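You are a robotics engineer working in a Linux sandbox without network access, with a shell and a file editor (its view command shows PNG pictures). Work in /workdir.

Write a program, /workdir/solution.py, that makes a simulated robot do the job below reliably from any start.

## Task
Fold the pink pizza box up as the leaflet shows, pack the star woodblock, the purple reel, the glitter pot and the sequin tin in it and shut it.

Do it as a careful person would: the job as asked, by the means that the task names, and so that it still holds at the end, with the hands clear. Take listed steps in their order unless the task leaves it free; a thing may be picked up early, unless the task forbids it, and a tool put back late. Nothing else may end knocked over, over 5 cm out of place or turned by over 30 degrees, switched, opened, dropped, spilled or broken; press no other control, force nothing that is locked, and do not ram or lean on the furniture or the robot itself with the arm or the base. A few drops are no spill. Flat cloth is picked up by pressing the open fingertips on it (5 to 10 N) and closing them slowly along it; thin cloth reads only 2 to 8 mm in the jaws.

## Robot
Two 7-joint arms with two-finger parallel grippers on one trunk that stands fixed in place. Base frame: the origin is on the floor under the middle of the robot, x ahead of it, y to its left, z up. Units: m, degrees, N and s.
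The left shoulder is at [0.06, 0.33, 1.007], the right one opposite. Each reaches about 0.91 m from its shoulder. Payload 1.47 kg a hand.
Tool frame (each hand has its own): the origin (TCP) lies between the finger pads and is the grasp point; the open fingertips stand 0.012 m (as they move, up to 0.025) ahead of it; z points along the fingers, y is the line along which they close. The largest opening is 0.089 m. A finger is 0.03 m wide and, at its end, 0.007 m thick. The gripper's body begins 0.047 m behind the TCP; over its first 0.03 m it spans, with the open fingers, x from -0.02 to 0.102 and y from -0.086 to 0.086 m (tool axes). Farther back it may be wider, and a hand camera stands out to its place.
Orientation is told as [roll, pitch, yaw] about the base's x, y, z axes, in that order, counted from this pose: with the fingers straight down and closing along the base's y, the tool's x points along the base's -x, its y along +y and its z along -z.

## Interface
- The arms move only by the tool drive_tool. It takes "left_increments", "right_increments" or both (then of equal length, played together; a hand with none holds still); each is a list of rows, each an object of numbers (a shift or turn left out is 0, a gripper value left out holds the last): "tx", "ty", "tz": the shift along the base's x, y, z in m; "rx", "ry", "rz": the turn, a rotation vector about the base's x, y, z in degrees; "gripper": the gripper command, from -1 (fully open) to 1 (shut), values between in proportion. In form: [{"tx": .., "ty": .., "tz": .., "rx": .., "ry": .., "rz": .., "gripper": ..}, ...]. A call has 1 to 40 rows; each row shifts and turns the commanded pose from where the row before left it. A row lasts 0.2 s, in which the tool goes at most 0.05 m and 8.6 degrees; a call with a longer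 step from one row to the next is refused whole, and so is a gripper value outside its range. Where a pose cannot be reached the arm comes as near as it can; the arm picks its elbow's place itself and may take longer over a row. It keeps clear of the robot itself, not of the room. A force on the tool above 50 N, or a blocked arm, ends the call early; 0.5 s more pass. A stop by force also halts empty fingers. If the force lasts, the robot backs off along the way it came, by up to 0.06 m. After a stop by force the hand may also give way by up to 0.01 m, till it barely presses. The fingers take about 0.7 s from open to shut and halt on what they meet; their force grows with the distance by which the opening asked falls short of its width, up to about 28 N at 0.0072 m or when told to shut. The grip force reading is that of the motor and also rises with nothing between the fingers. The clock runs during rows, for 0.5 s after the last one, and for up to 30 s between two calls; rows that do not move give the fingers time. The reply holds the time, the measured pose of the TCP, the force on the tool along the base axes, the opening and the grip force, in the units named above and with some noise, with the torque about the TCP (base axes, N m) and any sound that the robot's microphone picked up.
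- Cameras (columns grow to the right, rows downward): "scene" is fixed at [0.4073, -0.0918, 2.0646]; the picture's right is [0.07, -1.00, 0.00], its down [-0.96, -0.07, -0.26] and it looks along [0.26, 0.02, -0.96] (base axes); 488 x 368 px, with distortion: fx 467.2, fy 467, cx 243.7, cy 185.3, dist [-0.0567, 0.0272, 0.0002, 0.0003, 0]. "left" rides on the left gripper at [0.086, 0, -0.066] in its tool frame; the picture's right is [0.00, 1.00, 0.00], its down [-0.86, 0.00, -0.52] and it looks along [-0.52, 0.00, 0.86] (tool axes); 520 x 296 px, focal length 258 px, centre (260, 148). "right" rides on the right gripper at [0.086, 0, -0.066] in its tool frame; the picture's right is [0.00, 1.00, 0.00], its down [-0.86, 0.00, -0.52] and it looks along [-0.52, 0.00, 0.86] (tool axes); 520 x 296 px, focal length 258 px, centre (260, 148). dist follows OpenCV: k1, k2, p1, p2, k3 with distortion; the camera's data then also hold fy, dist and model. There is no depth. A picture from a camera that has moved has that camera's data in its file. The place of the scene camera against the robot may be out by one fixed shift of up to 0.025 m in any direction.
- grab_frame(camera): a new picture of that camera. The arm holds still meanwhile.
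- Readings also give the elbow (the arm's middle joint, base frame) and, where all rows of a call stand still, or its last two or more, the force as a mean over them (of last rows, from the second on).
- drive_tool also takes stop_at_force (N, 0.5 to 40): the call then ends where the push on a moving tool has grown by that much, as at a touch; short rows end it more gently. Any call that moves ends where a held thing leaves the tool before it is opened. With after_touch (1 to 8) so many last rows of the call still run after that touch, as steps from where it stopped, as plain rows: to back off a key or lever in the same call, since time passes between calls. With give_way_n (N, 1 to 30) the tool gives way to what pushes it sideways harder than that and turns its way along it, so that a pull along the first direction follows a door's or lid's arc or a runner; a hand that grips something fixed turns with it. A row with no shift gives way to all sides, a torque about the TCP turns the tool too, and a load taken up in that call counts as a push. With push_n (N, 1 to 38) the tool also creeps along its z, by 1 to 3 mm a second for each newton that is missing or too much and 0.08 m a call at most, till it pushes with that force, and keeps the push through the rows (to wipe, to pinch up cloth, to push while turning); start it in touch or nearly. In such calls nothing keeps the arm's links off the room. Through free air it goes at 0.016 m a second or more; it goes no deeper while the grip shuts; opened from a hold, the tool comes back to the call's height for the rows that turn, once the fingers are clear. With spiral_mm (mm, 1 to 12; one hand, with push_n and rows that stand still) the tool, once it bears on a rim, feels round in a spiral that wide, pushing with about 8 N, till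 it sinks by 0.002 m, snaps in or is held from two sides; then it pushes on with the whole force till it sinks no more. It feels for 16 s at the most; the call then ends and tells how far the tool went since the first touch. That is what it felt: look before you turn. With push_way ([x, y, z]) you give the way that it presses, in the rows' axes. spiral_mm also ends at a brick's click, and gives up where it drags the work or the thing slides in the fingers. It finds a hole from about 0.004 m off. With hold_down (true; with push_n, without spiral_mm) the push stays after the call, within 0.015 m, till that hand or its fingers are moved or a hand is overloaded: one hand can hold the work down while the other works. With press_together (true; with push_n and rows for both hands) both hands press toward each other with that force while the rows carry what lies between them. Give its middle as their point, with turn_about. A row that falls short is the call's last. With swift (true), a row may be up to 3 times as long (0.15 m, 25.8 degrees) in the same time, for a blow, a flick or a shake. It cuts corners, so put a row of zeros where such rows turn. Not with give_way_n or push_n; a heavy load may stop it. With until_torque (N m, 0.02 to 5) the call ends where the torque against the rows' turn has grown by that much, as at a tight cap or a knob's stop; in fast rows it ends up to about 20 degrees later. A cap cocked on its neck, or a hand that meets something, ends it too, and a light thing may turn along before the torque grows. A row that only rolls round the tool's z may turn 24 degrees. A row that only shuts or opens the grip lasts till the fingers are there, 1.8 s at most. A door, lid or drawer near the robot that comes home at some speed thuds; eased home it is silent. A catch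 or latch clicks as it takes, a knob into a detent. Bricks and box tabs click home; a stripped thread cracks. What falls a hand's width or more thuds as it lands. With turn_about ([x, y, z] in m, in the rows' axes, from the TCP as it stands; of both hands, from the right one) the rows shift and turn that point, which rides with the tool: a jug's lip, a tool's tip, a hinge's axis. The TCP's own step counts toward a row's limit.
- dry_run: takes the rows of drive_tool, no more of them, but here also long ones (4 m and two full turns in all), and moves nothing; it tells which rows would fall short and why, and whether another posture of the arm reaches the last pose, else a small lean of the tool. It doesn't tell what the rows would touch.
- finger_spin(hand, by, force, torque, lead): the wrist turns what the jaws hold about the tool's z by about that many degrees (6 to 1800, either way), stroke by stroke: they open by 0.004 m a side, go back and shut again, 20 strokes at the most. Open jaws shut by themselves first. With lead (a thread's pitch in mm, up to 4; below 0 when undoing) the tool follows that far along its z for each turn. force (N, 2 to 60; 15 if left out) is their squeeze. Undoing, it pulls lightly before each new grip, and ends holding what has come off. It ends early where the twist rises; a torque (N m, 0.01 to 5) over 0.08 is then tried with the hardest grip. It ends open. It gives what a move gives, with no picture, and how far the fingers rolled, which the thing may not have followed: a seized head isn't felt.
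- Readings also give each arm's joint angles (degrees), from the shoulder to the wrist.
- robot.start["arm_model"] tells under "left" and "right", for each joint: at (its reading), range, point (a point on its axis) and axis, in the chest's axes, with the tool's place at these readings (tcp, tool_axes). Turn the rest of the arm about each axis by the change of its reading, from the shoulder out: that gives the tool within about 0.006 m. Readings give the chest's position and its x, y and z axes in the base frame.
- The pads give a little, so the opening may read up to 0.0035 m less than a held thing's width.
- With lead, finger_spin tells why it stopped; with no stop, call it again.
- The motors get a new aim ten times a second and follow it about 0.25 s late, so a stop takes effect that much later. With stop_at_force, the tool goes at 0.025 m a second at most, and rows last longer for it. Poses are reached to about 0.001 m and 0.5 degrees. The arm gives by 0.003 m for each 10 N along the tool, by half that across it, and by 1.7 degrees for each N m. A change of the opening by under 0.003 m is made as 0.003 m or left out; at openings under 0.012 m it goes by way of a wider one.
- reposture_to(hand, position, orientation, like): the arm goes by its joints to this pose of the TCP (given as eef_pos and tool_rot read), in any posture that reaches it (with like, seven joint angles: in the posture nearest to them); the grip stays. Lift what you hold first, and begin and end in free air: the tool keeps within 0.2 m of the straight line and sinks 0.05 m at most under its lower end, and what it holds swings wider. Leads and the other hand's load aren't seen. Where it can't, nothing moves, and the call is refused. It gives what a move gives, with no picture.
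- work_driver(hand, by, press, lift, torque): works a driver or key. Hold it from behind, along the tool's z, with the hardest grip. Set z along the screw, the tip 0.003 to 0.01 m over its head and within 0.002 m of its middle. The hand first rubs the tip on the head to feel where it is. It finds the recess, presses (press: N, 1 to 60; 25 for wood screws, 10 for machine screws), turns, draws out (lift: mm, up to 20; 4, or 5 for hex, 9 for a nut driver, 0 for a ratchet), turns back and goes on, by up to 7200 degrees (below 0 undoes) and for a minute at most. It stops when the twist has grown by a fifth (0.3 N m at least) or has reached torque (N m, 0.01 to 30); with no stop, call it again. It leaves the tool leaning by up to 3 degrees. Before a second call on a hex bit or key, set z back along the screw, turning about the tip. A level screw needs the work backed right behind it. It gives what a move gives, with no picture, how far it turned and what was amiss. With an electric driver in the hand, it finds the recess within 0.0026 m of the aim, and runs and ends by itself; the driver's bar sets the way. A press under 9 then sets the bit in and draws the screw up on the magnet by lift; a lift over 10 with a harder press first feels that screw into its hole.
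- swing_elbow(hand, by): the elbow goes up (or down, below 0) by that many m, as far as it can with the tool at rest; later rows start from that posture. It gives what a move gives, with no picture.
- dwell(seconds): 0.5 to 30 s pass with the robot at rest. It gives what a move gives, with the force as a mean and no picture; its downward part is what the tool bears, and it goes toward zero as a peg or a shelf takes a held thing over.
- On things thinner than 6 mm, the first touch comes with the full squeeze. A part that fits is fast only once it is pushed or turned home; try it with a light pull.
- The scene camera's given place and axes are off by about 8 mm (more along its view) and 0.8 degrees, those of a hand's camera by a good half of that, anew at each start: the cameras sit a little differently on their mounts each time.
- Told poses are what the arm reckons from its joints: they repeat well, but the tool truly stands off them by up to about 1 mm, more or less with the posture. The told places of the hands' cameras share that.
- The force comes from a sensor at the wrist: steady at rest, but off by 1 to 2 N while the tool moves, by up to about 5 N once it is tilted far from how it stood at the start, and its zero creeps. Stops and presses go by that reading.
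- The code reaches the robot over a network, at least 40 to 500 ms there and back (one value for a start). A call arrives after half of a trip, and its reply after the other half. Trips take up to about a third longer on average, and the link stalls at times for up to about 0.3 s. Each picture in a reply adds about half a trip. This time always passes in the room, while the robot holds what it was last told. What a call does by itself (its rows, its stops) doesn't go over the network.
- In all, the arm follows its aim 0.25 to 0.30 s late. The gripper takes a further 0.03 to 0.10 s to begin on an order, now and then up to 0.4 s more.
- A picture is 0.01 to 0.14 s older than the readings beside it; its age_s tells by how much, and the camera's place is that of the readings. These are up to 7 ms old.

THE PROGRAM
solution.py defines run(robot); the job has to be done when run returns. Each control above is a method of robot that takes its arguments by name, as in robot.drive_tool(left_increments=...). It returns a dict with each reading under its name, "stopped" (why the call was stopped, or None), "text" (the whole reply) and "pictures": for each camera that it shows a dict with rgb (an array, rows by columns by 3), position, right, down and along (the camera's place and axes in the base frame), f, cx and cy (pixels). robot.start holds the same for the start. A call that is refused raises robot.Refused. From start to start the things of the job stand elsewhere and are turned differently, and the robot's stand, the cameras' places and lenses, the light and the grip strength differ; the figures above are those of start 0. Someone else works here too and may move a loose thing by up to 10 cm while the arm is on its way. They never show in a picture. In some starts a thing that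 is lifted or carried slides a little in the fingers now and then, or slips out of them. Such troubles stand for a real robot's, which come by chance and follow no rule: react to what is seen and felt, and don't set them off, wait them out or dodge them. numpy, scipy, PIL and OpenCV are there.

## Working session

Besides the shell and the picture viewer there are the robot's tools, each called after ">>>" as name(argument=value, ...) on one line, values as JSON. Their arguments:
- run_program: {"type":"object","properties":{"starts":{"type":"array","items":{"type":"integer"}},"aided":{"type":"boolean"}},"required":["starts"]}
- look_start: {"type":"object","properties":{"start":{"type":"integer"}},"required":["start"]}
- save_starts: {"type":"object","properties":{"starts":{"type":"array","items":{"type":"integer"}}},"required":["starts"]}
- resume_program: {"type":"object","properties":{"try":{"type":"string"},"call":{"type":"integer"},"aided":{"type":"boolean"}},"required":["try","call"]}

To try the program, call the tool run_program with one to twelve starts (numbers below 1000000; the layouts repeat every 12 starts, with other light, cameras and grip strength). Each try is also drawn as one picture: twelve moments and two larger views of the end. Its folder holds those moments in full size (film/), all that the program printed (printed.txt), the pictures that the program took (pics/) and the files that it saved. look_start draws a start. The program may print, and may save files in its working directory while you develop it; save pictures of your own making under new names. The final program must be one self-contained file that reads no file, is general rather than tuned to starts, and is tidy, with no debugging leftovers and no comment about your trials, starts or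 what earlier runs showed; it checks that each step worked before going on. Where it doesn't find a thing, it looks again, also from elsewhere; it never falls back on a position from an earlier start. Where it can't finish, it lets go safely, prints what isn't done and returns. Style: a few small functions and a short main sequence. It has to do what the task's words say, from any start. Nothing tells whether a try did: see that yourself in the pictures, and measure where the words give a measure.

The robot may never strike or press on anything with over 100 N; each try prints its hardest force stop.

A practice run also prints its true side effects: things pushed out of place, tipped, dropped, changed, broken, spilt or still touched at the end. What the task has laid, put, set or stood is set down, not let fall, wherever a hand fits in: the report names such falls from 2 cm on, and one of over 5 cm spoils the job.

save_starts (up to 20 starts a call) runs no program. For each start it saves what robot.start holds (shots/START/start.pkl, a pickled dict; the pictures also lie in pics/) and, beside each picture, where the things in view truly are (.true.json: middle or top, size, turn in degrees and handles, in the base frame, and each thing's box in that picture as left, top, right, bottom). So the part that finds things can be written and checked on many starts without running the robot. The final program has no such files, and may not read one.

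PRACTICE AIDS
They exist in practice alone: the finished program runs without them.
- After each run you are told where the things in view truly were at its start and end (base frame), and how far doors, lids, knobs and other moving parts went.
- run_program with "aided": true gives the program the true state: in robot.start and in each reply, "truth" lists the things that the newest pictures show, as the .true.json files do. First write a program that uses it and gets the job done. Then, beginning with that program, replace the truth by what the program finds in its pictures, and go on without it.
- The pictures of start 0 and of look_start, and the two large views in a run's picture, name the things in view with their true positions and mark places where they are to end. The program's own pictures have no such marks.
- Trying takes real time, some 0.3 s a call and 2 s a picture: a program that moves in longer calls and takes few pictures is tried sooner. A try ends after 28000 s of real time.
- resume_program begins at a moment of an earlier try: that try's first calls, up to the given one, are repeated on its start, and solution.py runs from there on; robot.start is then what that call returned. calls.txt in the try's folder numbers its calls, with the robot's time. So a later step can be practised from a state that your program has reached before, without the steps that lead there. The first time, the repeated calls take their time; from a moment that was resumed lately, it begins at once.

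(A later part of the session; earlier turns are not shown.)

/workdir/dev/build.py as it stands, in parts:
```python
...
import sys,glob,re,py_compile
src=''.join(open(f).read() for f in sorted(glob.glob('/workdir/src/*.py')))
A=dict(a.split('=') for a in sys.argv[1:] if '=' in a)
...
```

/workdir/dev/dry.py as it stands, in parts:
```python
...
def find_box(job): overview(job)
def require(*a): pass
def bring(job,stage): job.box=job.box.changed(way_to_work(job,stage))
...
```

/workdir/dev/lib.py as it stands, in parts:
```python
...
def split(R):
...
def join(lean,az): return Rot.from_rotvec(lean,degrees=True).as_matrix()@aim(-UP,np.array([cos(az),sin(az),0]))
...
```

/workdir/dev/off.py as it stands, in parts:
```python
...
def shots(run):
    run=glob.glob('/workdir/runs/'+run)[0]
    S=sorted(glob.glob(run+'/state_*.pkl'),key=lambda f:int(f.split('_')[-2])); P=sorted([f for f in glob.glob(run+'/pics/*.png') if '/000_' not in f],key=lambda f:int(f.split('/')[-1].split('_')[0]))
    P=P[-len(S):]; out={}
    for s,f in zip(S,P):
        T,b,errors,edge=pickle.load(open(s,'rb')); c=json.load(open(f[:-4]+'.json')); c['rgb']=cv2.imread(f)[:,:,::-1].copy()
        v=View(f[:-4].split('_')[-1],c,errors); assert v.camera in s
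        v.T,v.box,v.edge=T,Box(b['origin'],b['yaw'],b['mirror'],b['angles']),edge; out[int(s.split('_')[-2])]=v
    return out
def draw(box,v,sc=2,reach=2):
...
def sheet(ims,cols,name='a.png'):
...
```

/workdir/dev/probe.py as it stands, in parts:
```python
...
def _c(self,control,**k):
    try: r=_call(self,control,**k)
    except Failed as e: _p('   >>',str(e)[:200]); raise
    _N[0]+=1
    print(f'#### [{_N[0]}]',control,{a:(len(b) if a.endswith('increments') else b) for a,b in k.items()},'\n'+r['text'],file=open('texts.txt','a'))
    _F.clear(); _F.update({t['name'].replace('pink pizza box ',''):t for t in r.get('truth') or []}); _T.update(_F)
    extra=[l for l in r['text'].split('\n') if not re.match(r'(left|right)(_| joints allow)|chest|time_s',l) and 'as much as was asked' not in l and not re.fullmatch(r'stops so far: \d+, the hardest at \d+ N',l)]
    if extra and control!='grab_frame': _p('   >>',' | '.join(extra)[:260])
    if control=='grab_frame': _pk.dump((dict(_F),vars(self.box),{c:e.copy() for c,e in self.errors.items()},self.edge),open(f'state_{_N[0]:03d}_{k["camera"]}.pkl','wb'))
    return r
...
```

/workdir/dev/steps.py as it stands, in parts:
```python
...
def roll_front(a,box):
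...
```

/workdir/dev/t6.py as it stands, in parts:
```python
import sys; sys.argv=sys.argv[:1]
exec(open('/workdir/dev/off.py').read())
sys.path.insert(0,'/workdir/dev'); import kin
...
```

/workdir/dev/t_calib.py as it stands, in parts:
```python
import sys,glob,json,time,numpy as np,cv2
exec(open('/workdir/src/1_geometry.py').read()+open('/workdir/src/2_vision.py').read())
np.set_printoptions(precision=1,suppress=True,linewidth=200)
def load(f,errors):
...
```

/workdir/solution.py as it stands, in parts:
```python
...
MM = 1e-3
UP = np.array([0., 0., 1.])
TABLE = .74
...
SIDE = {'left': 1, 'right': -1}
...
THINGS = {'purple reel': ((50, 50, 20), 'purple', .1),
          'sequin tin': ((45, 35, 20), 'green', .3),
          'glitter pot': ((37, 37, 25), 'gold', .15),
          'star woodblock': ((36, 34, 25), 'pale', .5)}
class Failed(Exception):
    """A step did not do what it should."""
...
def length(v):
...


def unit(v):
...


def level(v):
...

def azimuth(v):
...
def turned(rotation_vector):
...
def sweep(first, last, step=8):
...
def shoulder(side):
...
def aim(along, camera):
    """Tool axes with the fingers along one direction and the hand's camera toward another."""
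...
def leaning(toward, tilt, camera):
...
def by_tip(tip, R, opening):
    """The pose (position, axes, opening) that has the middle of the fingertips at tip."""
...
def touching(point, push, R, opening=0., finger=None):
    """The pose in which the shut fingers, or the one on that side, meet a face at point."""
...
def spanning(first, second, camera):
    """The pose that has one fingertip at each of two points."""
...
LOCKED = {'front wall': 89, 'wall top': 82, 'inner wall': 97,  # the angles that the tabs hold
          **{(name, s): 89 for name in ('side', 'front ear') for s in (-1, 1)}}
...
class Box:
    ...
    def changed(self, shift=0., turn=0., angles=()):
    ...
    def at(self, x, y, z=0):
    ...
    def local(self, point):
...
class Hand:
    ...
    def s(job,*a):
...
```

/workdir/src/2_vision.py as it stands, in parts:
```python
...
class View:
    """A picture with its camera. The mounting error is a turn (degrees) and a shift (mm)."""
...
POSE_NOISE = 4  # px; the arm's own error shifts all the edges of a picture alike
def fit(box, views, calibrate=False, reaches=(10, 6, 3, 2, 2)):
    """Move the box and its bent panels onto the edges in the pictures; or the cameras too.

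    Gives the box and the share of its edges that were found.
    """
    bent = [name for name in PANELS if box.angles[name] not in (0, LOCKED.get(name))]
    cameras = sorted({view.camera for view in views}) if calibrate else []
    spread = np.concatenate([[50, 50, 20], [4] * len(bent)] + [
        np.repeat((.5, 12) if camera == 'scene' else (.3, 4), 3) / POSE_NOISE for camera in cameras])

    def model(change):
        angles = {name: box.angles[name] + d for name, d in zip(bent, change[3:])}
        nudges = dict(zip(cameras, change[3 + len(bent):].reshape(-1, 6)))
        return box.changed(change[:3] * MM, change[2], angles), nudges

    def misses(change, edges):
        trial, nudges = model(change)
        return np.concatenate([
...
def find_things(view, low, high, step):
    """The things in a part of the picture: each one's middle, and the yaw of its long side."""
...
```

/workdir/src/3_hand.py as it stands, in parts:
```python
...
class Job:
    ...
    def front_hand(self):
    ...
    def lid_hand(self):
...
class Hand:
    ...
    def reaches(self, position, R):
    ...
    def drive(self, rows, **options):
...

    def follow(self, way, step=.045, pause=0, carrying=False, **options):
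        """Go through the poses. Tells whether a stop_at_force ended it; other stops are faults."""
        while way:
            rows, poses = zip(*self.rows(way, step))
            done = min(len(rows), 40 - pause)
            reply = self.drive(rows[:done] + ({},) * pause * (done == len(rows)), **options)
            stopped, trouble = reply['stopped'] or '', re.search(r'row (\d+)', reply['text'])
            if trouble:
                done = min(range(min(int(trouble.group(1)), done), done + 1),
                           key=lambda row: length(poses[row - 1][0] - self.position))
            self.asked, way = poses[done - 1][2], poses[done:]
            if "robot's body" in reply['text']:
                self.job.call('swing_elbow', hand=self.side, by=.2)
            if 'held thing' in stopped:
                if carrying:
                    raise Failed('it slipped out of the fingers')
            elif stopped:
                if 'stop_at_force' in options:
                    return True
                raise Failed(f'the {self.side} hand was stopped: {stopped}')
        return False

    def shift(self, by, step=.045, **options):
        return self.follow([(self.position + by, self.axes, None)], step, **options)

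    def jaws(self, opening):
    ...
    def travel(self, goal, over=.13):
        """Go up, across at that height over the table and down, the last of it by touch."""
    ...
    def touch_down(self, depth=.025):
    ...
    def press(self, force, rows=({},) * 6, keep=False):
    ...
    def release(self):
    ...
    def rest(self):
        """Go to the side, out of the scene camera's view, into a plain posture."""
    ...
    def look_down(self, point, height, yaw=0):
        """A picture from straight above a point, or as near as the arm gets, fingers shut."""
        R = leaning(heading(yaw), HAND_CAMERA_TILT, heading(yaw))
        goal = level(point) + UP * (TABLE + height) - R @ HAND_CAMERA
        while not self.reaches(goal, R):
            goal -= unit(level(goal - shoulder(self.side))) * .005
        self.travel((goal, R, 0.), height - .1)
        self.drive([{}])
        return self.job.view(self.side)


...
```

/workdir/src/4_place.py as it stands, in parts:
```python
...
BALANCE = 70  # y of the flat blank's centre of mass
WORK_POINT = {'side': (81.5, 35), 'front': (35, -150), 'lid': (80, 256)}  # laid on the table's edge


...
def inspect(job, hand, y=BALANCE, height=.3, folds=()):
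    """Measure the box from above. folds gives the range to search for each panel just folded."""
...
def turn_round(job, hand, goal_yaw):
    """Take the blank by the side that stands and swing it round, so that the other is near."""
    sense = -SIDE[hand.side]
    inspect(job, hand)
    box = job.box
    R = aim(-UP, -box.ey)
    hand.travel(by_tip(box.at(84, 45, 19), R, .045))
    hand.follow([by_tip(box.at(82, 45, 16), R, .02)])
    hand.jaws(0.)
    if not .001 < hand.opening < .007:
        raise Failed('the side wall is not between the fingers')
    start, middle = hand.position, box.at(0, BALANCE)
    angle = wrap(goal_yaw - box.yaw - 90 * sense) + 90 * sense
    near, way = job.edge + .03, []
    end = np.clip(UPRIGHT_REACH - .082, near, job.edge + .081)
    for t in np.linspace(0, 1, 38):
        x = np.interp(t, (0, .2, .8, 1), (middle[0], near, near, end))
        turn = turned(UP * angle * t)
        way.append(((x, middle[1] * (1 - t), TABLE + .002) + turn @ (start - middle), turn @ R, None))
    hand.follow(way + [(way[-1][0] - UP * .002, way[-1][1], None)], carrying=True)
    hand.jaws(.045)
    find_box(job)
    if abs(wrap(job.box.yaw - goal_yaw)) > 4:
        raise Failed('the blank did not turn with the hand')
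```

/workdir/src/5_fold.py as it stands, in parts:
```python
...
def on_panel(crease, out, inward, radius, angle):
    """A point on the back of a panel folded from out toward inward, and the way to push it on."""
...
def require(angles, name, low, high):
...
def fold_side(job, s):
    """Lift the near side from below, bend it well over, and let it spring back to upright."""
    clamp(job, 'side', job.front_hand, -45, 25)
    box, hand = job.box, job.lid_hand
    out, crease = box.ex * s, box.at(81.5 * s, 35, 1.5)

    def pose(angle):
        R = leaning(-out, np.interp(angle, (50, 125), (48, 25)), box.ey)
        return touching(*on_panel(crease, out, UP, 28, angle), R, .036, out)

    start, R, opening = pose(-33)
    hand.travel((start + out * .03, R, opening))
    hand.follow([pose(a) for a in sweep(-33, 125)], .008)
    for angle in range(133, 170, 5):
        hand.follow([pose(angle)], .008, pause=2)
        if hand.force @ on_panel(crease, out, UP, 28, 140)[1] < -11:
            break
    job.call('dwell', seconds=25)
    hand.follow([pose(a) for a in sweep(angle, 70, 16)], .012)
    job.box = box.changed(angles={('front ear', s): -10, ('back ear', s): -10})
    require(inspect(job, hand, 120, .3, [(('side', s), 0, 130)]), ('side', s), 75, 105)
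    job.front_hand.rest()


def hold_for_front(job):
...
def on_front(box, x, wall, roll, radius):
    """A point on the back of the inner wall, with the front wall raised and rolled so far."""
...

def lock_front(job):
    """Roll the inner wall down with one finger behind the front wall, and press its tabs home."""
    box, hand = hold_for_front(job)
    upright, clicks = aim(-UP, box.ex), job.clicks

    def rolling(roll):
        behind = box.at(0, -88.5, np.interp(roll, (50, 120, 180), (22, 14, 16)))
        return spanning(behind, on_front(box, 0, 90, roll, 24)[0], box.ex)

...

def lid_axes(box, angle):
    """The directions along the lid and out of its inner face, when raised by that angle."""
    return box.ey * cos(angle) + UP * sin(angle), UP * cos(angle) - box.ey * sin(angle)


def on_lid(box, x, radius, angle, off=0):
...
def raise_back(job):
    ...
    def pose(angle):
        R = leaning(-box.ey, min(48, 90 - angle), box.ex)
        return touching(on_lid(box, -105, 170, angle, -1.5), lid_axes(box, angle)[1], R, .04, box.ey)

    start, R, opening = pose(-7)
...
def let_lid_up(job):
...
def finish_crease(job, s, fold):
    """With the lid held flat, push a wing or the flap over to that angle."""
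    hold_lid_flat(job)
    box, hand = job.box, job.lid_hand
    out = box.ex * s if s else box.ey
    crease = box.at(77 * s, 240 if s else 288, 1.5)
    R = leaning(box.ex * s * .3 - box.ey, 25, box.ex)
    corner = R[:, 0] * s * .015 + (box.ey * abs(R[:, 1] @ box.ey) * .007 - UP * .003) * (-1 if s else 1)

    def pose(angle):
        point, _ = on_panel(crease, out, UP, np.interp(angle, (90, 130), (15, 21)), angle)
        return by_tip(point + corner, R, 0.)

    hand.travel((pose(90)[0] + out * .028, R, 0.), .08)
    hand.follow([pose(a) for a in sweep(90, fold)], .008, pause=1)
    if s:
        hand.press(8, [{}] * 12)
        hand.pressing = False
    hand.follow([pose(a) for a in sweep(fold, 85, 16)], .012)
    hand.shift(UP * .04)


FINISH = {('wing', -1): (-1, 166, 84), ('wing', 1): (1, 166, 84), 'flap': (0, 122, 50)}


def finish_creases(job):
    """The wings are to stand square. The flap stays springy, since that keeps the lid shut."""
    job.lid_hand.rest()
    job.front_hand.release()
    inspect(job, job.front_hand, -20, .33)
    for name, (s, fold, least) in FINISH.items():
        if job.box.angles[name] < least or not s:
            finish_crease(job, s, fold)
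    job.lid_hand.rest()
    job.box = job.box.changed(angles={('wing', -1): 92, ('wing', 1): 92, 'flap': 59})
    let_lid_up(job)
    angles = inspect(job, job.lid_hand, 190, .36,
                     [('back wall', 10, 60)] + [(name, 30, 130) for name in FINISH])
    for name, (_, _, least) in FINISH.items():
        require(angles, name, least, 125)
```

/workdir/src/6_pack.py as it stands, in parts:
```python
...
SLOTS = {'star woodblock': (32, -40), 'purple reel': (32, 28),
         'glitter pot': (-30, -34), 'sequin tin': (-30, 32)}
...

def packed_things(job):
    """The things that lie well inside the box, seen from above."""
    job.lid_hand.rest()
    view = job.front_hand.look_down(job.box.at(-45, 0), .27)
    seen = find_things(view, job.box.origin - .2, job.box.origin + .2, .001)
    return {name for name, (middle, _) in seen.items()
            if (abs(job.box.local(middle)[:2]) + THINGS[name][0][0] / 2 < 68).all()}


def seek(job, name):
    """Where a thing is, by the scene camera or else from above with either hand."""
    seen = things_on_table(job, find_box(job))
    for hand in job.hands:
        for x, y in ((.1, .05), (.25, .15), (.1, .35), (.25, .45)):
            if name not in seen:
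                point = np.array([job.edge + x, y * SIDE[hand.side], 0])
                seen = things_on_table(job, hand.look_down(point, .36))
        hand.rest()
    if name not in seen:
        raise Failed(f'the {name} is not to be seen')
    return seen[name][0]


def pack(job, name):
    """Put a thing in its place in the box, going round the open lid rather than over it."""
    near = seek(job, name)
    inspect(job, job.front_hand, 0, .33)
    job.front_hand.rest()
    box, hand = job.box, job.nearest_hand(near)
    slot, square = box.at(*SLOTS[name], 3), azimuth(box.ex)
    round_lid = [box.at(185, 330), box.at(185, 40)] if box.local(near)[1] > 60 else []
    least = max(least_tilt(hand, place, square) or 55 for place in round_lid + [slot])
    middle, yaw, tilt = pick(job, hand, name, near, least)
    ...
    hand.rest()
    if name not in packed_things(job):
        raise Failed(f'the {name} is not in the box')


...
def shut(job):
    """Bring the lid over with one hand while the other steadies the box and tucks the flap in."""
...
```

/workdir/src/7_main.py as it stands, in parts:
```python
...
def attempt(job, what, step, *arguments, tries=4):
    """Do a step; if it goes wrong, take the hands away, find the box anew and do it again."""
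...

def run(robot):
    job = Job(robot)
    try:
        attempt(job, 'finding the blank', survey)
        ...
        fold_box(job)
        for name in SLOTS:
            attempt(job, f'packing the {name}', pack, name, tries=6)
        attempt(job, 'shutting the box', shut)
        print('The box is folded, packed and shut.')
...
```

```bash
cd /workdir && python3 - <<'EOF'
def edit(f,*pairs):
    p='/workdir/src/'+f; s=open(p).read()
    for a,b in pairs:
        if isinstance(a,tuple):
            i=s.index(a[0]); j=s.index(a[1],i) if a[1] else len(s); s=s[:i]+b+s[j:]
        else:
            assert s.count(a)==1,(f,a,s.count(a)); s=s.replace(a,b)
    open(p,'w').write(s)

edit('3_hand.py',
(("    def follow(self","    def shift(self"),'''    def follow(self, way, step=.045, pause=0, carrying=False, **options):
        """Go through the poses. Tells whether a stop_at_force ended it; other stops are faults."""
        for _ in range(8):
            rows, poses = zip(*self.rows(way, step))
            done = min(len(rows), 40 - pause)
            reply = self.drive(rows[:done] + ({},) * pause * (done == len(rows)), **options)
            stopped, row = reply['stopped'] or '', re.search(r'stopped in row (\\d+)', reply['text'])
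            if row:
                done = int(np.clip(int(row.group(1)), 1, done))
            self.asked, way = poses[done - 1][2], poses[done:]
            if "robot's body" in reply['text'] and length(poses[done - 1][0] - self.position) > .02:
                raise Failed(f'the {self.side} arm would meet the trunk')
            if 'held thing' in stopped:
                if carrying:
                    raise Failed('it slipped out of the fingers')
            elif stopped:
                if 'stop_at_force' in options:
                    return True
                raise Failed(f'the {self.side} hand was stopped: {stopped}')
            if not way:
                return False
        raise Failed(f'the {self.side} hand does not get on')

'''),
('''        while not self.reaches(goal, R):
            goal -= unit(level(goal - shoulder(self.side))) * .005
        self.travel((goal, R, 0.), height - .1)
''','''        nearer = goal - np.arange(0, .5, .005)[:, None] * unit(level(goal - shoulder(self.side)))
        self.travel((next((p for p in nearer if self.reaches(p, R)), goal), R, 0.), height - .1)
'''))

edit('5_fold.py',
('''    out, crease = box.ex * s, box.at(81.5 * s, 35, 1.5)

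    def pose(angle):
        R = leaning(-out, np.interp(angle, (50, 125), (48, 25)), box.ey)
        return touching(*on_panel(crease, out, UP, 28, angle), R, .036, out)

    start, R, opening = pose(-33)
    hand.travel((start + out * .03, R, opening))
    hand.follow([pose(a) for a in sweep(-33, 125)], .008)
''','''    out, crease = box.ex * s, box.at(81.5 * s, 35, 1.5)
    across = max(0, 3 + SIDE[hand.side] * azimuth(-out))
    skew = turned(-UP * SIDE[hand.side] * across)  # keeps the elbow away from the trunk

    def pose(angle):
        R = skew @ leaning(-out, np.interp(angle, (50, 125), (48, 25)), box.ey)
        return touching(*on_panel(crease, out, UP, 28, angle), R, .036, out)

    first = np.clip(box.angles['side', s], 0, 90) - 33
    start, R, opening = pose(first)
    hand.travel((start + out * .03 * (first < 0), R, opening))
    hand.follow([pose(a) for a in sweep(first, 125)], .008)
'''),
(('def lock_front(job):','def lid_axes'),'''def roll_front(box, hand):
    """Roll the inner wall down with one finger behind the front wall, and pinch the two shut."""
    def rolling(roll):
        behind = box.at(0, -88.5, np.interp(roll, (50, 120, 180), (22, 14, 16)))
        return spanning(behind, on_front(box, 0, 90, roll, 24)[0], box.ex)

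    def pinching(opening, z):
        return by_tip(box.at(0, -87.5 + opening / 2, z), aim(-UP, box.ex), opening * MM)

    start, R, opening = rolling(50)
    hand.travel((start - box.ey * .06, R, opening))
    hand.follow([rolling(a) for a in sweep(50, 150, 5)], .008, pause=2)
    hand.follow([pinching(24, 13), pinching(27, 6)], .004, pause=2)
    for opening in (24, 21, 18, 15, 12):
        hand.follow([pinching(opening, 6)], .003, pause=3)
    hand.jaws(0.)
    doubled = hand.opening < .013
    hand.jaws(.03)
    if not doubled:
        raise Failed('the inner wall did not come against the front wall')


def lock_front(job):
    """Double the front wall over the ears, and press on it until both tabs have clicked home."""
    box, hand = hold_for_front(job)
    if not job.clicks:
        roll_front(box, hand)
    for x in (0, -45, 45):
        if job.clicks < 2 or not x:
            hand.travel(by_tip(box.at(x, -82, 52), aim(-UP, box.ex), 0.), .03 if x else .085)
        if job.clicks < 2:
            hand.touch_down()
            hand.press(15)
            hand.release()
    if not job.clicks:
        raise Failed('the tabs did not click into their slots')
    job.box = box.changed(angles=LOCKED)
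    require(inspect(job, hand, -80, .28, [('front wall', 40, 100)]), 'front wall', 80, 100)
    job.box = job.box.changed(angles=LOCKED)
    job.lid_hand.rest()


'''),
('''        return touching(on_lid(box, -105, 170, angle, -1.5), lid_axes(box, angle)[1], R, .04, box.ey)
''','''        wing = on_lid(box, -105, 170, angle, -1.5)
        return touching(wing, lid_axes(box, angle)[1], R, .04, box.ey)
'''),
('''    corner = R[:, 0] * s * .015 + (box.ey * abs(R[:, 1] @ box.ey) * .007 - UP * .003) * (-1 if s else 1)
''','''    face = box.ey * abs(R[:, 1] @ box.ey) * .007 - UP * .003
    corner = R[:, 0] * s * .015 - face if s else face
'''),
(("FINISH = {",None),'''def finish_creases(job):
    """The wings are to stand square. The flap stays springy, since that keeps the lid shut."""
    aims = {('wing', -1): (-1, 166, 84), ('wing', 1): (1, 166, 84), 'flap': (0, 122, 51)}
    due = list(aims)
    for _ in range(3):
        job.lid_hand.rest()
        job.front_hand.release()
        inspect(job, job.front_hand, -20, .33)
        for name in due:
            finish_crease(job, *aims[name][:2])
        job.lid_hand.rest()
        job.box = job.box.changed(angles={name: aims[name][2] + 8 for name in due})
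        let_lid_up(job)
        angles = inspect(job, job.lid_hand, 190, .36,
                         [('back wall', 10, 60)] + [(name, 30, 130) for name in aims])
        due = [name for name in aims if angles[name] < aims[name][2]]
        if not due:
            return
    for name in due:
        require(angles, name, aims[name][2] - 8, 125)
'''))

edit('6_pack.py',
(('def packed_things(job):','def seek'),'''def packed_things(job, expected):
    """The things that lie well inside the box; looks from elsewhere while one is missed."""
    job.lid_hand.rest()
    packed = set()
    for x, y, height in ((-45, 0, .27), (-30, -70, .24), (-30, 0, .36)):
        if not expected <= packed:
            view = job.front_hand.look_down(job.box.at(x, y), height)
            seen = find_things(view, job.box.origin - .2, job.box.origin + .2, .001)
            packed |= {name for name, (middle, _) in seen.items()
                       if (abs(job.box.local(middle)[:2]) + THINGS[name][0][0] / 2 < 68).all()}
    return packed


'''),
('def pack(job, name):','def pack(job, name, packed):'),
('''    if name not in packed_things(job):
        raise Failed(f'the {name} is not in the box')
''','''    packed = packed_things(job, packed | {name})
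    if name not in packed:
        raise Failed(f'the {name} is not in the box')
    return packed
'''))

edit('7_main.py',
('''def run(robot):''','''def pack_box(job):
    packed = set()
    for name in 2 * list(SLOTS):
        if name not in packed:
            packed = attempt(job, f'packing the {name}', pack, name, packed, tries=6)
    if len(packed) < len(SLOTS):
        raise Failed('packing the box')


def run(robot):'''),
('''        for name in SLOTS:
            attempt(job, f'packing the {name}', pack, name, tries=6)
''','''        pack_box(job)
'''))

edit('2_vision.py',
('''    spread = np.concatenate([[50, 50, 20], [4] * len(bent)] + [
        np.repeat((.5, 12) if camera == 'scene' else (.3, 4), 3) / POSE_NOISE for camera in cameras])
''','''    mounts = [np.repeat((.5, 12) if camera == 'scene' else (.3, 4), 3) for camera in cameras]
    spread = np.concatenate([[50, 50, 20], [4] * len(bent)] + [m / POSE_NOISE for m in mounts])
'''))
edit('4_place.py',
('''WORK_POINT = {'side': (81.5, 35), 'front': (35, -150), 'lid': (80, 256)}  # laid on the table's edge
''','''WORK_POINT = {'side': (81.5, 35), 'front': (35, -150), 'lid': (80, 256)}  # put on the table's edge
'''),
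('''        turn = turned(UP * angle * t)
        way.append(((x, middle[1] * (1 - t), TABLE + .002) + turn @ (start - middle), turn @ R, None))
''','''        pivot, turn = (x, middle[1] * (1 - t), TABLE + .002), turned(UP * angle * t)
        way.append((pivot + turn @ (start - middle), turn @ R, None))
'''))
EOF
sed -i "s/^def require(\*a): pass/def require(*a): pass\nJob.clicks=property(lambda s:0,lambda s,v:0)/" dev/dry.py
timeout 250 python3 dev/dry.py | cut -c1-420; python3 dev/build.py final; awk 'length>100{print FILENAME": "FNR": "length}' src/*.py; grep -n "while" solution.py; python3 -m pyflakes solution.py 2>&1 | head
```

```text
0.45 fold_side1:r409/l437 !the blank di turn_round0:l615/r284 fold_side-1:r437/l409 fold_ear-1:l427/r345 fold_ear1:r507 raise_front:r316 !the tabs did lock_front:r442 fold_ear-1:r459/l458 fold_ear1:l596 raise_back:l463 start_crease-1:l331 start_crease1:l519 start_crease0:l515 finish_creases:l487/r500 shut:r451/l513
0.48 fold_side1:r430/l465 !the blank di turn_round0:l639/r284 fold_side-1:r465/l430 fold_ear-1:l453/r372 fold_ear1:r535 raise_front:r344 !the tabs did lock_front:r469 fold_ear-1:r485/l482 fold_ear1:l623 raise_back:l483 start_crease-1:l354 start_crease1:l548 start_crease0:l538 finish_creases:l517/r525 shut:r478/l537
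0.531 fold_side1:r467/l514 !the blank di turn_round0:l677/r284 fold_side-1:r514/l467 fold_ear-1:l499/r418 fold_ear1:r583 raise_front:r394 !the tabs did lock_front:r516 fold_ear-1:r531/l524 fold_ear1:l615 raise_back:l520 start_crease-1:l405 start_crease1:l597 start_crease0:l580 finish_creases:l567/r568 shut:r524/l579
0.57 fold_side1:r497/l551 !the blank di turn_round0:l677/r284 fold_side-1:r551/l497 fold_ear-1:l534/r455 fold_ear1:r620 raise_front:r432 !the tabs did lock_front:r553 fold_ear-1:r566/l557 fold_ear1:l650 raise_back:l550 start_crease-1:l444 start_crease1:l635 start_crease0:l613 finish_creases:l606/r602 shut:r560/l612
1379 lines
5:box down while the other creases. Lengths on the box are in mm, all others in m.
1202:    """The things that lie well inside the box; looks from elsewhere while one is missed."""
1255:    """Bring the lid over with one hand while the other steadies the box and tucks the flap in."""
python3.13: No module named pyflakes
```

```bash
cd /workdir && sed -i 's/^    _N\[0\]+=1$/    _N[0]+=1\n    if _N[0]>CALL+1000: raise SystemExit/' dev/probe.py && grep -n "SystemExit" dev/probe.py; python3 dev/build.py final; md5sum solution.py
```

```text
17:    if _N[0]>CALL+1000: raise SystemExit
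1379 lines
75072c2cf8cbcdeeea3bc430a9f6e99d  solution.py
```

>>> run_program(starts=[12,14,15,17,18,20])

```text
start 12: the program ran to its end; ended at 1306 s after 587 calls; force stops 0; side effects: none; picture: runs/044_start12/film.png
truly, at the start (base frame, m): pink pizza box middle [0.672, -0.222, 0.741], turned 10.0 degrees; star woodblock middle [0.779, 0.016, 0.752], turned -37.0 degrees; pink pizza box inside top [0.672, -0.22, 0.743], turned 10.0 degrees; purple reel middle [0.697, 0.182, 0.75], turned -25.0 degrees; glitter pot middle [0.612, 0.229, 0.752], turned 99.0 degrees; sequin tin middle [0.882, -0.176, 0.75], turned -95.0 degrees; pink pizza box left back ear middle [0.554, -0.137, 0.741], turned to 0.0 degrees (shut 90.0, open 0.0); pink pizza box left side middle [0.573, -0.24, 0.741], turned to 0.0 degrees (shut 90.0, open 0.0); pink pizza box lid flap middle [0.618, 0.075, 0.741], turned to 0.0 degrees (shut 90.0, open 0.0); pink pizza box left lid wing middle [0.545, -0.033, 0.741], turned to 0.0 degrees (shut 90.0, open 0.0); pink pizza box back wall middle [0.653, -0.118, 0.741], turned to -0.0 degrees (shut 90.0, open 0.0); pink pizza box left front ear middle [0.592, -0.345, 0.741], turned to 0.0 degrees (shut 90.0, open 0.0); pink pizza box lid middle [0.635, -0.019, 0.741], turned to 0.0 degrees (shut 90.0, open 0.0); pink pizza box front wall middle [0.691, -0.326, 0.741], turned to -0.0 degrees (shut 90.0, open 0.0); pink pizza box right lid wing middle [0.724, 0.0, 0.741], turned to 0.0 degrees (shut 90.0, open 0.0); pink pizza box wall top middle [0.695, -0.348, 0.741], turned to 0.0 degrees (shut 90.0, open 0.0)
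truly, at the end (base frame, m): pink pizza box middle [0.591, 0.077, 0.741], turned -178.0 degrees; star woodblock middle [0.828, 0.036, 0.758], turned -49.0 degrees; pink pizza box inside top [0.591, 0.075, 0.743], turned -178.0 degrees; purple reel middle [0.763, 0.254, 0.75], turned -18.0 degrees; glitter pot middle [0.654, 0.307, 0.752], turned 110.0 degrees; sequin tin middle [0.787, -0.232, 0.75], turned -82.0 degrees; pink pizza box lid flap middle [0.6, -0.188, 0.849], turned to 61.9 degrees (shut 90.0, open 0.0); pink pizza box right lid wing middle [0.522, -0.114, 0.811], turned to 97.1 degrees (shut 90.0, open 0.0); pink pizza box wall top middle [0.588, 0.16, 0.78], turned to 81.5 degrees (shut 90.0, open 0.0); pink pizza box inner wall middle [0.588, 0.156, 0.762], turned to 97.3 degrees (shut 90.0, open 0.0)
truly, parts that move: pink pizza box left back ear turns from 90 (shut) to 0 (open) degrees: 0 at the start, -22.5 to 172 on the way, 92.2 at the end; pink pizza box left side turns from 90 (shut) to 0 (open) degrees: 0 at the start, 0 to 143.8 on the way, 88.2 at the end; pink pizza box lid flap turns from 90 (shut) to 0 (open) degrees: 0 at the start, 0 to 117.2 on the way, 61.9 at the end; pink pizza box left lid wing turns from 90 (shut) to 0 (open) degrees: 0 at the start, -0.2 to 161.1 on the way, 89.6 at the end; pink pizza box back wall turns from 90 (shut) to 0 (open) degrees: -0 at the start, -0 to 84 on the way, 28.1 at the end; pink pizza box left front ear turns from 90 (shut) to 0 (open) degrees: 0 at the start, -22.6 to 163.8 on the way, 89.5 at the end; pink pizza box lid turns from 90 (shut) to 0 (open) degrees: 0 at the start, -0.7 to 1.5 on the way, -0.5 at the end; pink pizza box front wall turns from 90 (shut) to 0 (open) degrees: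 -0 at the start, -0 to 91.1 on the way, 89.2 at the end
making room: it slipped out of the fingers
packing the star woodblock: the star woodblock is not where it was
packing the star woodblock: the star woodblock is not to be seen
packing the star woodblock: the star woodblock is not where it was
packing the star woodblock: the star woodblock is not where it was
packing the star woodblock: the star woodblock is not to be seen
packing the star woodblock: the star woodblock is not where it was
Not done: packing the star woodblock, and what comes after it.

start 14: the program ran to its end; ended at 1178 s after 576 calls; force stops 0; side effects: none; picture: runs/044_start14/film.png
truly, at the start (base frame, m): pink pizza box middle [0.643, -0.013, 0.741], turned 165.0 degrees; star woodblock middle [0.639, 0.229, 0.752], turned 118.0 degrees; pink pizza box inside top [0.643, -0.014, 0.743], turned 165.0 degrees; purple reel middle [0.882, 0.126, 0.75], turned 174.0 degrees; glitter pot middle [0.77, -0.177, 0.752], turned 107.0 degrees; sequin tin middle [0.763, -0.376, 0.75], turned -67.0 degrees; pink pizza box right lid wing middle [0.5, -0.19, 0.741], turned to 0.0 degrees (shut 90.0, open 0.0); pink pizza box right back ear middle [0.519, -0.088, 0.741], turned to 0.0 degrees (shut 90.0, open 0.0); pink pizza box lid flap middle [0.564, -0.304, 0.741], turned to 0.0 degrees (shut 90.0, open 0.0); pink pizza box lid middle [0.589, -0.212, 0.741], turned to 0.0 degrees (shut 90.0, open 0.0); pink pizza box right front ear middle [0.575, 0.117, 0.741], turned to 0.0 degrees (shut 90.0, open 0.0); pink pizza box back wall middle [0.616, -0.115, 0.741], turned to -0.0 degrees (shut 90.0, open 0.0); pink pizza box right side middle [0.546, 0.014, 0.741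], turned to 0.0 degrees (shut 90.0, open 0.0); pink pizza box left lid wing middle [0.677, -0.238, 0.741], turned to 0.0 degrees (shut 90.0, open 0.0); pink pizza box wall top middle [0.677, 0.111, 0.741], turned to 0.0 degrees (shut 90.0, open 0.0); pink pizza box inner wall middle [0.683, 0.132, 0.741], turned to 0.0 degrees (shut 90.0, open 0.0)
truly, at the end (base frame, m): pink pizza box middle [0.545, -0.083, 0.741], turned -2.0 degrees; pink pizza box inside top [0.545, -0.081, 0.743], turned -2.0 degrees; purple reel middle [0.577, -0.054, 0.753], turned -174.0 degrees; pink pizza box wall top middle [0.542, -0.167, 0.78], turned to 87.2 degrees (shut 90.0, open 0.0); pink pizza box front wall middle [0.542, -0.17, 0.761], turned to 89.3 degrees (shut 90.0, open 0.0); pink pizza box inner wall middle [0.543, -0.163, 0.761], turned to 93.1 degrees (shut 90.0, open 0.0); pink pizza box left side middle [0.464, -0.08, 0.761], turned to 88.9 degrees (shut 90.0, open 0.0); pink pizza box left lid wing middle [0.47, -0.076, 0.765], turned to 94.7 degrees (shut 90.0, open 0.0)
truly, parts that move: pink pizza box right lid wing turns from 90 (shut) to 0 (open) degrees: 0 at the start, 0 to 165.8 on the way, 92.3 at the end; pink pizza box right back ear turns from 90 (shut) to 0 (open) degrees: 0 at the start, -54.8 to 172 on the way, 89.2 at the end; pink pizza box lid flap turns from 90 (shut) to 0 (open) degrees: 0 at the start, -0.1 to 106.9 on the way, 84.5 at the end; pink pizza box lid turns from 90 (shut) to 0 (open) degrees: 0 at the start, -0.7 to 93.3 on the way, 93.3 at the end; pink pizza box right front ear turns from 90 (shut) to 0 (open) degrees: 0 at the start, -54.9 to 168.8 on the way, 89.4 at the end; pink pizza box back wall turns from 90 (shut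) to 0 (open) degrees: -0 at the start, -0 to 90.7 on the way, 86.7 at the end; pink pizza box right side turns from 90 (shut) to 0 (open) degrees: 0 at the start, 0 to 153 on the way, 88.9 at the end; pink pizza box left lid wing turns from 90 (shut) to 0 (open) degrees: 0 at the start, 0 to 172 on the way, 94.7 at the end
bringing the blank to the edge: the star woodblock has been moved
The box is folded, packed and shut.

start 15: the program ran to its end; ended at 1093 s after 521 calls; force stops 0; side effects: none; picture: runs/044_start15/film.png
truly, at the start (base frame, m): pink pizza box middle [0.607, -0.03, 0.741], turned -172.0 degrees; star woodblock middle [0.625, 0.287, 0.752], turned 32.0 degrees; pink pizza box inside top [0.607, -0.032, 0.743], turned -172.0 degrees; purple reel middle [0.716, 0.243, 0.75], turned -120.0 degrees; glitter pot middle [0.527, 0.218, 0.752], turned -147.0 degrees; sequin tin middle [0.8, -0.225, 0.75], turned -98.0 degrees; pink pizza box right back ear middle [0.521, -0.147, 0.741], turned to 0.0 degrees (shut 90.0, open 0.0); pink pizza box right lid wing middle [0.544, -0.249, 0.741], turned to 0.0 degrees (shut 90.0, open 0.0); pink pizza box inner wall middle [0.587, 0.119, 0.741], turned to 0.0 degrees (shut 90.0, open 0.0); pink pizza box right side middle [0.507, -0.043, 0.741], turned to 0.0 degrees (shut 90.0, open 0.0); pink pizza box right front ear middle [0.493, 0.062, 0.741], turned to 0.0 degrees (shut 90.0, open 0.0); pink pizza box wall top middle [0.59, 0.097, 0.741], turned to 0.0 degrees (shut 90.0, open 0.0); pink pizza box back wall middle [0.621, -0.135, 0.741], turned to -0.0 degrees (shut 90.0, open 0.0); pink pizza box front wall middle [0.593, 0.075, 0.741], turned to -0.0 degrees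 (shut 90.0, open 0.0); pink pizza box lid middle [0.634, -0.234, 0.741], turned to 0.0 degrees (shut 90.0, open 0.0); pink pizza box lid flap middle [0.647, -0.33, 0.741], turned to 0.0 degrees (shut 90.0, open 0.0)
truly, at the end (base frame, m): pink pizza box middle [0.543, -0.082, 0.741], turned -2.0 degrees; pink pizza box inside top [0.543, -0.08, 0.743], turned -2.0 degrees; glitter pot middle [0.511, -0.118, 0.755], turned -136.0 degrees; pink pizza box wall top middle [0.54, -0.166, 0.78], turned to 81.6 degrees (shut 90.0, open 0.0); pink pizza box front wall middle [0.54, -0.169, 0.761], turned to 89.3 degrees (shut 90.0, open 0.0); pink pizza box inner wall middle [0.54, -0.162, 0.762], turned to 97.2 degrees (shut 90.0, open 0.0); pink pizza box lid flap middle [0.541, -0.158, 0.766], turned to 88.6 degrees (shut 90.0, open 0.0); pink pizza box left side middle [0.461, -0.079, 0.761], turned to 88.7 degrees (shut 90.0, open 0.0)
truly, parts that move: pink pizza box right back ear turns from 90 (shut) to 0 (open) degrees: 0 at the start, -20.6 to 168.6 on the way, 89.4 at the end; pink pizza box right lid wing turns from 90 (shut) to 0 (open) degrees: 0 at the start, 0 to 169.1 on the way, 91.4 at the end; pink pizza box inner wall turns from 90 (shut) to 0 (open) degrees: 0 at the start, 0 to 109.6 on the way, 97.2 at the end; pink pizza box right side turns from 90 (shut) to 0 (open) degrees: 0 at the start, 0 to 143.1 on the way, 88.8 at the end; pink pizza box right front ear turns from 90 (shut) to 0 (open) degrees: 0 at the start, -20.6 to 161.6 on the way, 89.5 at the end; pink pizza box wall top turns from 90 (shut) to 0 (open) degrees: 0 at the start, 0 to 97.8 on the way, 81.6 at the end; pink pizza box back wall turns from 90 (shut) to 0 (open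) degrees: -0 at the start, -0 to 90.7 on the way, 88.7 at the end; pink pizza box front wall turns from 90 (shut) to 0 (open) degrees: -0 at the start, -0 to 91.1 on the way, 89.3 at the end
The box is folded, packed and shut.

start 17: the program ran to its end; ended at 1184 s after 597 calls; force stops 0; side effects: none; picture: runs/044_start17/film.png
truly, at the start (base frame, m): pink pizza box middle [0.649, -0.044, 0.741], turned 169.0 degrees; star woodblock middle [0.541, 0.157, 0.752], turned 64.0 degrees; pink pizza box inside top [0.649, -0.045, 0.743], turned 169.0 degrees; purple reel middle [0.678, 0.229, 0.75], turned 84.0 degrees; glitter pot middle [0.571, 0.236, 0.752], turned 162.0 degrees; sequin tin middle [0.823, -0.414, 0.75], turned 61.0 degrees; pink pizza box right back ear middle [0.53, -0.127, 0.741], turned to 0.0 degrees (shut 90.0, open 0.0); pink pizza box right lid wing middle [0.518, -0.23, 0.741], turned to 0.0 degrees (shut 90.0, open 0.0); pink pizza box right side middle [0.55, -0.024, 0.741], turned to 0.0 degrees (shut 90.0, open 0.0); pink pizza box right front ear middle [0.572, 0.081, 0.741], turned to 0.0 degrees (shut 90.0, open 0.0); pink pizza box back wall middle [0.628, -0.147, 0.741], turned to -0.0 degrees (shut 90.0, open 0.0); pink pizza box lid middle [0.608, -0.246, 0.741], turned to 0.0 degrees (shut 90.0, open 0.0); pink pizza box lid flap middle [0.589, -0.34, 0.741], turned to 0.0 degrees (shut 90.0, open 0.0); pink pizza box inner wall middle [0.679, 0.103, 0.741], turned to 0.0 degrees (shut 90.0, open 0.0); pink pizza box wall top middle [0.674, 0.082, 0.741], turned to 0.0 degrees (shut 90.0, open 0.0); pink pizza box front wall middle [0.67, 0.06, 0.741], turned to -0.0 degrees (shut 90.0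, open 0.0)
truly, at the end (base frame, m): pink pizza box middle [0.529, -0.073, 0.741], turned -3.0 degrees; pink pizza box inside top [0.529, -0.072, 0.743], turned -3.0 degrees; glitter pot middle [0.497, -0.104, 0.755], turned 169.0 degrees; pink pizza box wall top middle [0.525, -0.157, 0.78], turned to 83.0 degrees (shut 90.0, open 0.0); pink pizza box front wall middle [0.525, -0.16, 0.761], turned to 89.3 degrees (shut 90.0, open 0.0); pink pizza box lid flap middle [0.526, -0.149, 0.765], turned to 85.4 degrees (shut 90.0, open 0.0); pink pizza box left side middle [0.448, -0.069, 0.761], turned to 88.9 degrees (shut 90.0, open 0.0)
truly, parts that move: pink pizza box right back ear turns from 90 (shut) to 0 (open) degrees: 0 at the start, -19.3 to 172 on the way, 89.8 at the end; pink pizza box right lid wing turns from 90 (shut) to 0 (open) degrees: 0 at the start, 0 to 161.4 on the way, 87.2 at the end; pink pizza box right side turns from 90 (shut) to 0 (open) degrees: 0 at the start, 0 to 142.6 on the way, 88.9 at the end; pink pizza box right front ear turns from 90 (shut) to 0 (open) degrees: 0 at the start, -19.3 to 163.7 on the way, 89.5 at the end; pink pizza box back wall turns from 90 (shut) to 0 (open) degrees: -0 at the start, -0.1 to 90.7 on the way, 86.7 at the end; pink pizza box lid turns from 90 (shut) to 0 (open) degrees: 0 at the start, -0.7 to 93.1 on the way, 93.1 at the end; pink pizza box lid flap turns from 90 (shut) to 0 (open) degrees: 0 at the start, 0 to 108.3 on the way, 85.4 at the end; pink pizza box inner wall turns from 90 (shut) to 0 (open) degrees: 0 at the start, 0 to 108.7 on the way, 96.5 at the end
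bringing the blank to the edge: there is nothing to set it on
locking the front wall: the inner wall did not come against the front wall
The box is folded, packed and shut.

start 18: the program ran to its end; ended at 1061 s after 547 calls; force stops 0; side effects: none; picture: runs/044_start18/film.png
truly, at the start (base frame, m): pink pizza box middle [0.62, -0.09, 0.741], turned 175.0 degrees; star woodblock middle [0.877, 0.156, 0.752], turned 82.0 degrees; pink pizza box inside top [0.62, -0.092, 0.743], turned 175.0 degrees; purple reel middle [0.771, 0.192, 0.75], turned -97.0 degrees; glitter pot middle [0.777, 0.093, 0.752], turned -122.0 degrees; sequin tin middle [0.813, -0.281, 0.75], turned -20.0 degrees; pink pizza box right back ear middle [0.512, -0.187, 0.741], turned to 0.0 degrees (shut 90.0, open 0.0); pink pizza box right lid wing middle [0.513, -0.291, 0.741], turned to 0.0 degrees (shut 90.0, open 0.0); pink pizza box right side middle [0.52, -0.082, 0.741], turned to 0.0 degrees (shut 90.0, open 0.0); pink pizza box back wall middle [0.612, -0.195, 0.741], turned to -0.0 degrees (shut 90.0, open 0.0); pink pizza box lid middle [0.604, -0.296, 0.741], turned to 0.0 degrees (shut 90.0, open 0.0); pink pizza box lid flap middle [0.596, -0.391, 0.741], turned to 0.0 degrees (shut 90.0, open 0.0); pink pizza box right front ear middle [0.529, 0.024, 0.741], turned to 0.0 degrees (shut 90.0, open 0.0); pink pizza box left lid wing middle [0.695, -0.306, 0.741], turned to 0.0 degrees (shut 90.0, open 0.0); pink pizza box left back ear middle [0.712, -0.203, 0.741], turned to 0.0 degrees (shut 90.0, open 0.0); pink pizza box front wall middle [0.629, 0.015, 0.741], turned to -0.0 degrees (shut 90.0, open 0.0)
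truly, at the end (base frame, m): pink pizza box middle [0.536, -0.076, 0.741], turned -2.0 degrees; pink pizza box inside top [0.536, -0.075, 0.743], turned -2.0 degrees; glitter pot middle [0.502, -0.109, 0.755], turned -102.0 degrees; pink pizza box wall top middle [0.533, -0.16, 0.78], turned to 84.0 degrees (shut 90.0, open 0.0); pink pizza box front wall middle [0.533, -0.163, 0.761], turned to 89.3 degrees (shut 90.0, open 0.0); pink pizza box inner wall middle [0.533, -0.157, 0.762], turned to 96.6 degrees (shut 90.0, open 0.0); pink pizza box left side middle [0.454, -0.074, 0.761], turned to 88.8 degrees (shut 90.0, open 0.0); pink pizza box left lid wing middle [0.46, -0.071, 0.765], turned to 91.3 degrees (shut 90.0, open 0.0)
truly, parts that move: pink pizza box right back ear turns from 90 (shut) to 0 (open) degrees: 0 at the start, -19.2 to 172 on the way, 89.4 at the end; pink pizza box right lid wing turns from 90 (shut) to 0 (open) degrees: 0 at the start, -0.1 to 154.3 on the way, 86.8 at the end; pink pizza box right side turns from 90 (shut) to 0 (open) degrees: 0 at the start, 0 to 142.6 on the way, 88.8 at the end; pink pizza box back wall turns from 90 (shut) to 0 (open) degrees: -0 at the start, -0.3 to 90.7 on the way, 88.3 at the end; pink pizza box lid turns from 90 (shut) to 0 (open) degrees: 0 at the start, -1.2 to 91.6 on the way, 91.6 at the end; pink pizza box lid flap turns from 90 (shut) to 0 (open) degrees: 0 at the start, -0.1 to 107 on the way, 86.3 at the end; pink pizza box right front ear turns from 90 (shut) to 0 (open) degrees: 0 at the start, -19.3 to 162.5 on the way, 89.5 at the end; pink pizza box left lid wing turns from 90 (shut) to 0 (open) degrees: 0 at the start, 0 to 167.6 on the way, 91.3 at the end
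packing the glitter pot: the glitter pot has been moved
The box is folded, packed and shut.

start 20: the program ran to its end; ended at 1232 s after 614 calls; force stops 0; side effects: none; picture: runs/044_start20/film.png
truly, at the start (base frame, m): pink pizza box middle [0.636, -0.161, 0.741], turned -163.0 degrees; star woodblock middle [0.823, -0.066, 0.752], turned -96.0 degrees; pink pizza box inside top [0.636, -0.163, 0.743], turned -163.0 degrees; purple reel middle [0.559, 0.265, 0.75], turned 34.0 degrees; glitter pot middle [0.753, 0.155, 0.752], turned -126.0 degrees; sequin tin middle [0.863, -0.393, 0.75], turned 74.0 degrees; pink pizza box right back ear middle [0.571, -0.291, 0.741], turned to 0.0 degrees (shut 90.0, open 0.0); pink pizza box right side middle [0.54, -0.191, 0.741], turned to 0.0 degrees (shut 90.0, open 0.0); pink pizza box back wall middle [0.667, -0.262, 0.741], turned to -0.0 degrees (shut 90.0, open 0.0); pink pizza box right lid wing middle [0.61, -0.388, 0.741], turned to 0.0 degrees (shut 90.0, open 0.0); pink pizza box right front ear middle [0.509, -0.089, 0.741], turned to 0.0 degrees (shut 90.0, open 0.0); pink pizza box lid middle [0.697, -0.358, 0.741], turned to 0.0 degrees (shut 90.0, open 0.0); pink pizza box front wall middle [0.605, -0.06, 0.741], turned to -0.0 degrees (shut 90.0, open 0.0); pink pizza box left back ear middle [0.763, -0.232, 0.741], turned to 0.0 degrees (shut 90.0, open 0.0); pink pizza box left side middle [0.732, -0.132, 0.741], turned to 0.0 degrees (shut 90.0, open 0.0); pink pizza box wall top middle [0.598, -0.039, 0.741], turned to 0.0 degrees (shut 90.0, open 0.0)
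truly, at the end (base frame, m): pink pizza box middle [0.538, -0.083, 0.741], turned -1.0 degrees; pink pizza box inside top [0.538, -0.081, 0.743], turned -1.0 degrees; glitter pot middle [0.508, -0.118, 0.755], turned -113.0 degrees; pink pizza box wall top middle [0.537, -0.167, 0.78], turned to 84.4 degrees (shut 90.0, open 0.0); pink pizza box inner wall middle [0.537, -0.163, 0.761], turned to 96.2 degrees (shut 90.0, open 0.0); pink pizza box left side middle [0.456, -0.082, 0.761], turned to 88.8 degrees (shut 90.0, open 0.0); pink pizza box left lid wing middle [0.462, -0.078, 0.765], turned to 92.7 degrees (shut 90.0, open 0.0)
truly, parts that move: pink pizza box right back ear turns from 90 (shut) to 0 (open) degrees: 0 at the start, -26.6 to 172 on the way, 90.9 at the end; pink pizza box right side turns from 90 (shut) to 0 (open) degrees: 0 at the start, 0 to 145.3 on the way, 88.8 at the end; pink pizza box back wall turns from 90 (shut) to 0 (open) degrees: -0 at the start, -0 to 90.7 on the way, 88 at the end; pink pizza box right lid wing turns from 90 (shut) to 0 (open) degrees: 0 at the start, 0 to 145.3 on the way, 86.8 at the end; pink pizza box right front ear turns from 90 (shut) to 0 (open) degrees: 0 at the start, -26.6 to 165 on the way, 89.5 at the end; pink pizza box lid turns from 90 (shut) to 0 (open) degrees: 0 at the start, -0.7 to 91.8 on the way, 91.8 at the end; pink pizza box front wall turns from 90 (shut) to 0 (open) degrees: -0 at the start, -0 to 91.1 on the way, 89.3 at the end; pink pizza box left back ear turns from 90 (shut) to 0 (open) degrees: 0 at the start, -23.3 to 169 on the way, 89.3 at the end
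The box is folded, packed and shut.
```

```bash
cd /workdir; cat > dev/pics.py <<'EOF'
import sys,glob,json; A=sys.argv[1:]; sys.argv=sys.argv[:1]
exec(open('/workdir/dev/off.py').read())
def raw(run):
    run=glob.glob('/workdir/runs/'+run)[0]; out={}
    for f in sorted(glob.glob(run+'/pics/*.png'),key=lambda f:int(f.split('/')[-1].split('_')[0])):
        c=json.load(open(f[:-4]+'.json')); c['rgb']=cv2.imread(f)[:,:,::-1].copy(); n,cam=f.split('/')[-1][:-4].split('_')
        out[int(n)]=View(cam,c,{k:np.zeros(6) for k in ('scene','left','right')})
    return out
def label(v,k,sc=1):
    im=draw(None,v,sc); cv2.putText(im,f'{k} {v.camera}',(4,16),0,.55,(0,0,255),2); return im
if A:
    V=raw(A[0])
    if len(A)==1: print(' '.join(f'{k}{V[k].camera[0]}' for k in V))
    else: sheet([label(V[int(k)],k,float(A[2]) if len(A)>2 else 1) for k in A[1].split(',')],int(A[3]) if len(A)>3 else 3)
EOF
python3 dev/pics.py 044_start12; python3 dev/pics.py 044_start17
```

```text
0r 4s 5s 9r 13r 18r 24r 28s 33l 37l 50s 54l 57l 70s 84s 95s 96s 99l 103l 108l 111l 118r 123r 128r 132r 136s 139r 142r 154s 157l 161l 169s 170s 179l 193l 201s 204r 214s 222r 237r 253s 262s 272l 284l 298l 308l 329l 345s 355s 364r 374r 383r 394r 407r 421r 434r 440l 470s 474r 476s 479l 483l 487l 492l 497l 500s 501s 505l 509l 512l 515l 520r 525r 529r 532r 535s 536s 540l 544l 547l 552l 556l 559s 560s 564l 568l 571l 575l 580l 583s 584s 587l 591l 595l 598l 602r 606r 609r 612r 614s 615s 618l 621l 624l 629l 633l
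0r 4s 5s 10r 14r 19r 25r 29s 32l 36l 49s 54l 57l 72s 73s 78l 81l 95s 99l 103l 115s 126s 127s 130l 134l 138l 143l 148r 153r 158r 163r 166s 176r 190r 198s 201l 211s 223l 238l 254s 264s 272r 285r 299r 311r 330s 339r 360r 376s 385l 395l 404l 416l 428l 442l 455l 462r 493s 496l 498s 502r 506l 509l 521r 524s 528l 533r 537l 540l 553r 557s 561r 565l 568l 581r 584s 587r 591r 595r 608r 612r 646r
```

```bash
cd /workdir && python3 dev/pics.py 044_start12 157,161,169,476,479,500,505,509,512 1 3; cp a.png b.png; python3 dev/pics.py 044_start17 32,36,49,54,57,72,78,330,339 1 3
```

```text
(no output)
```

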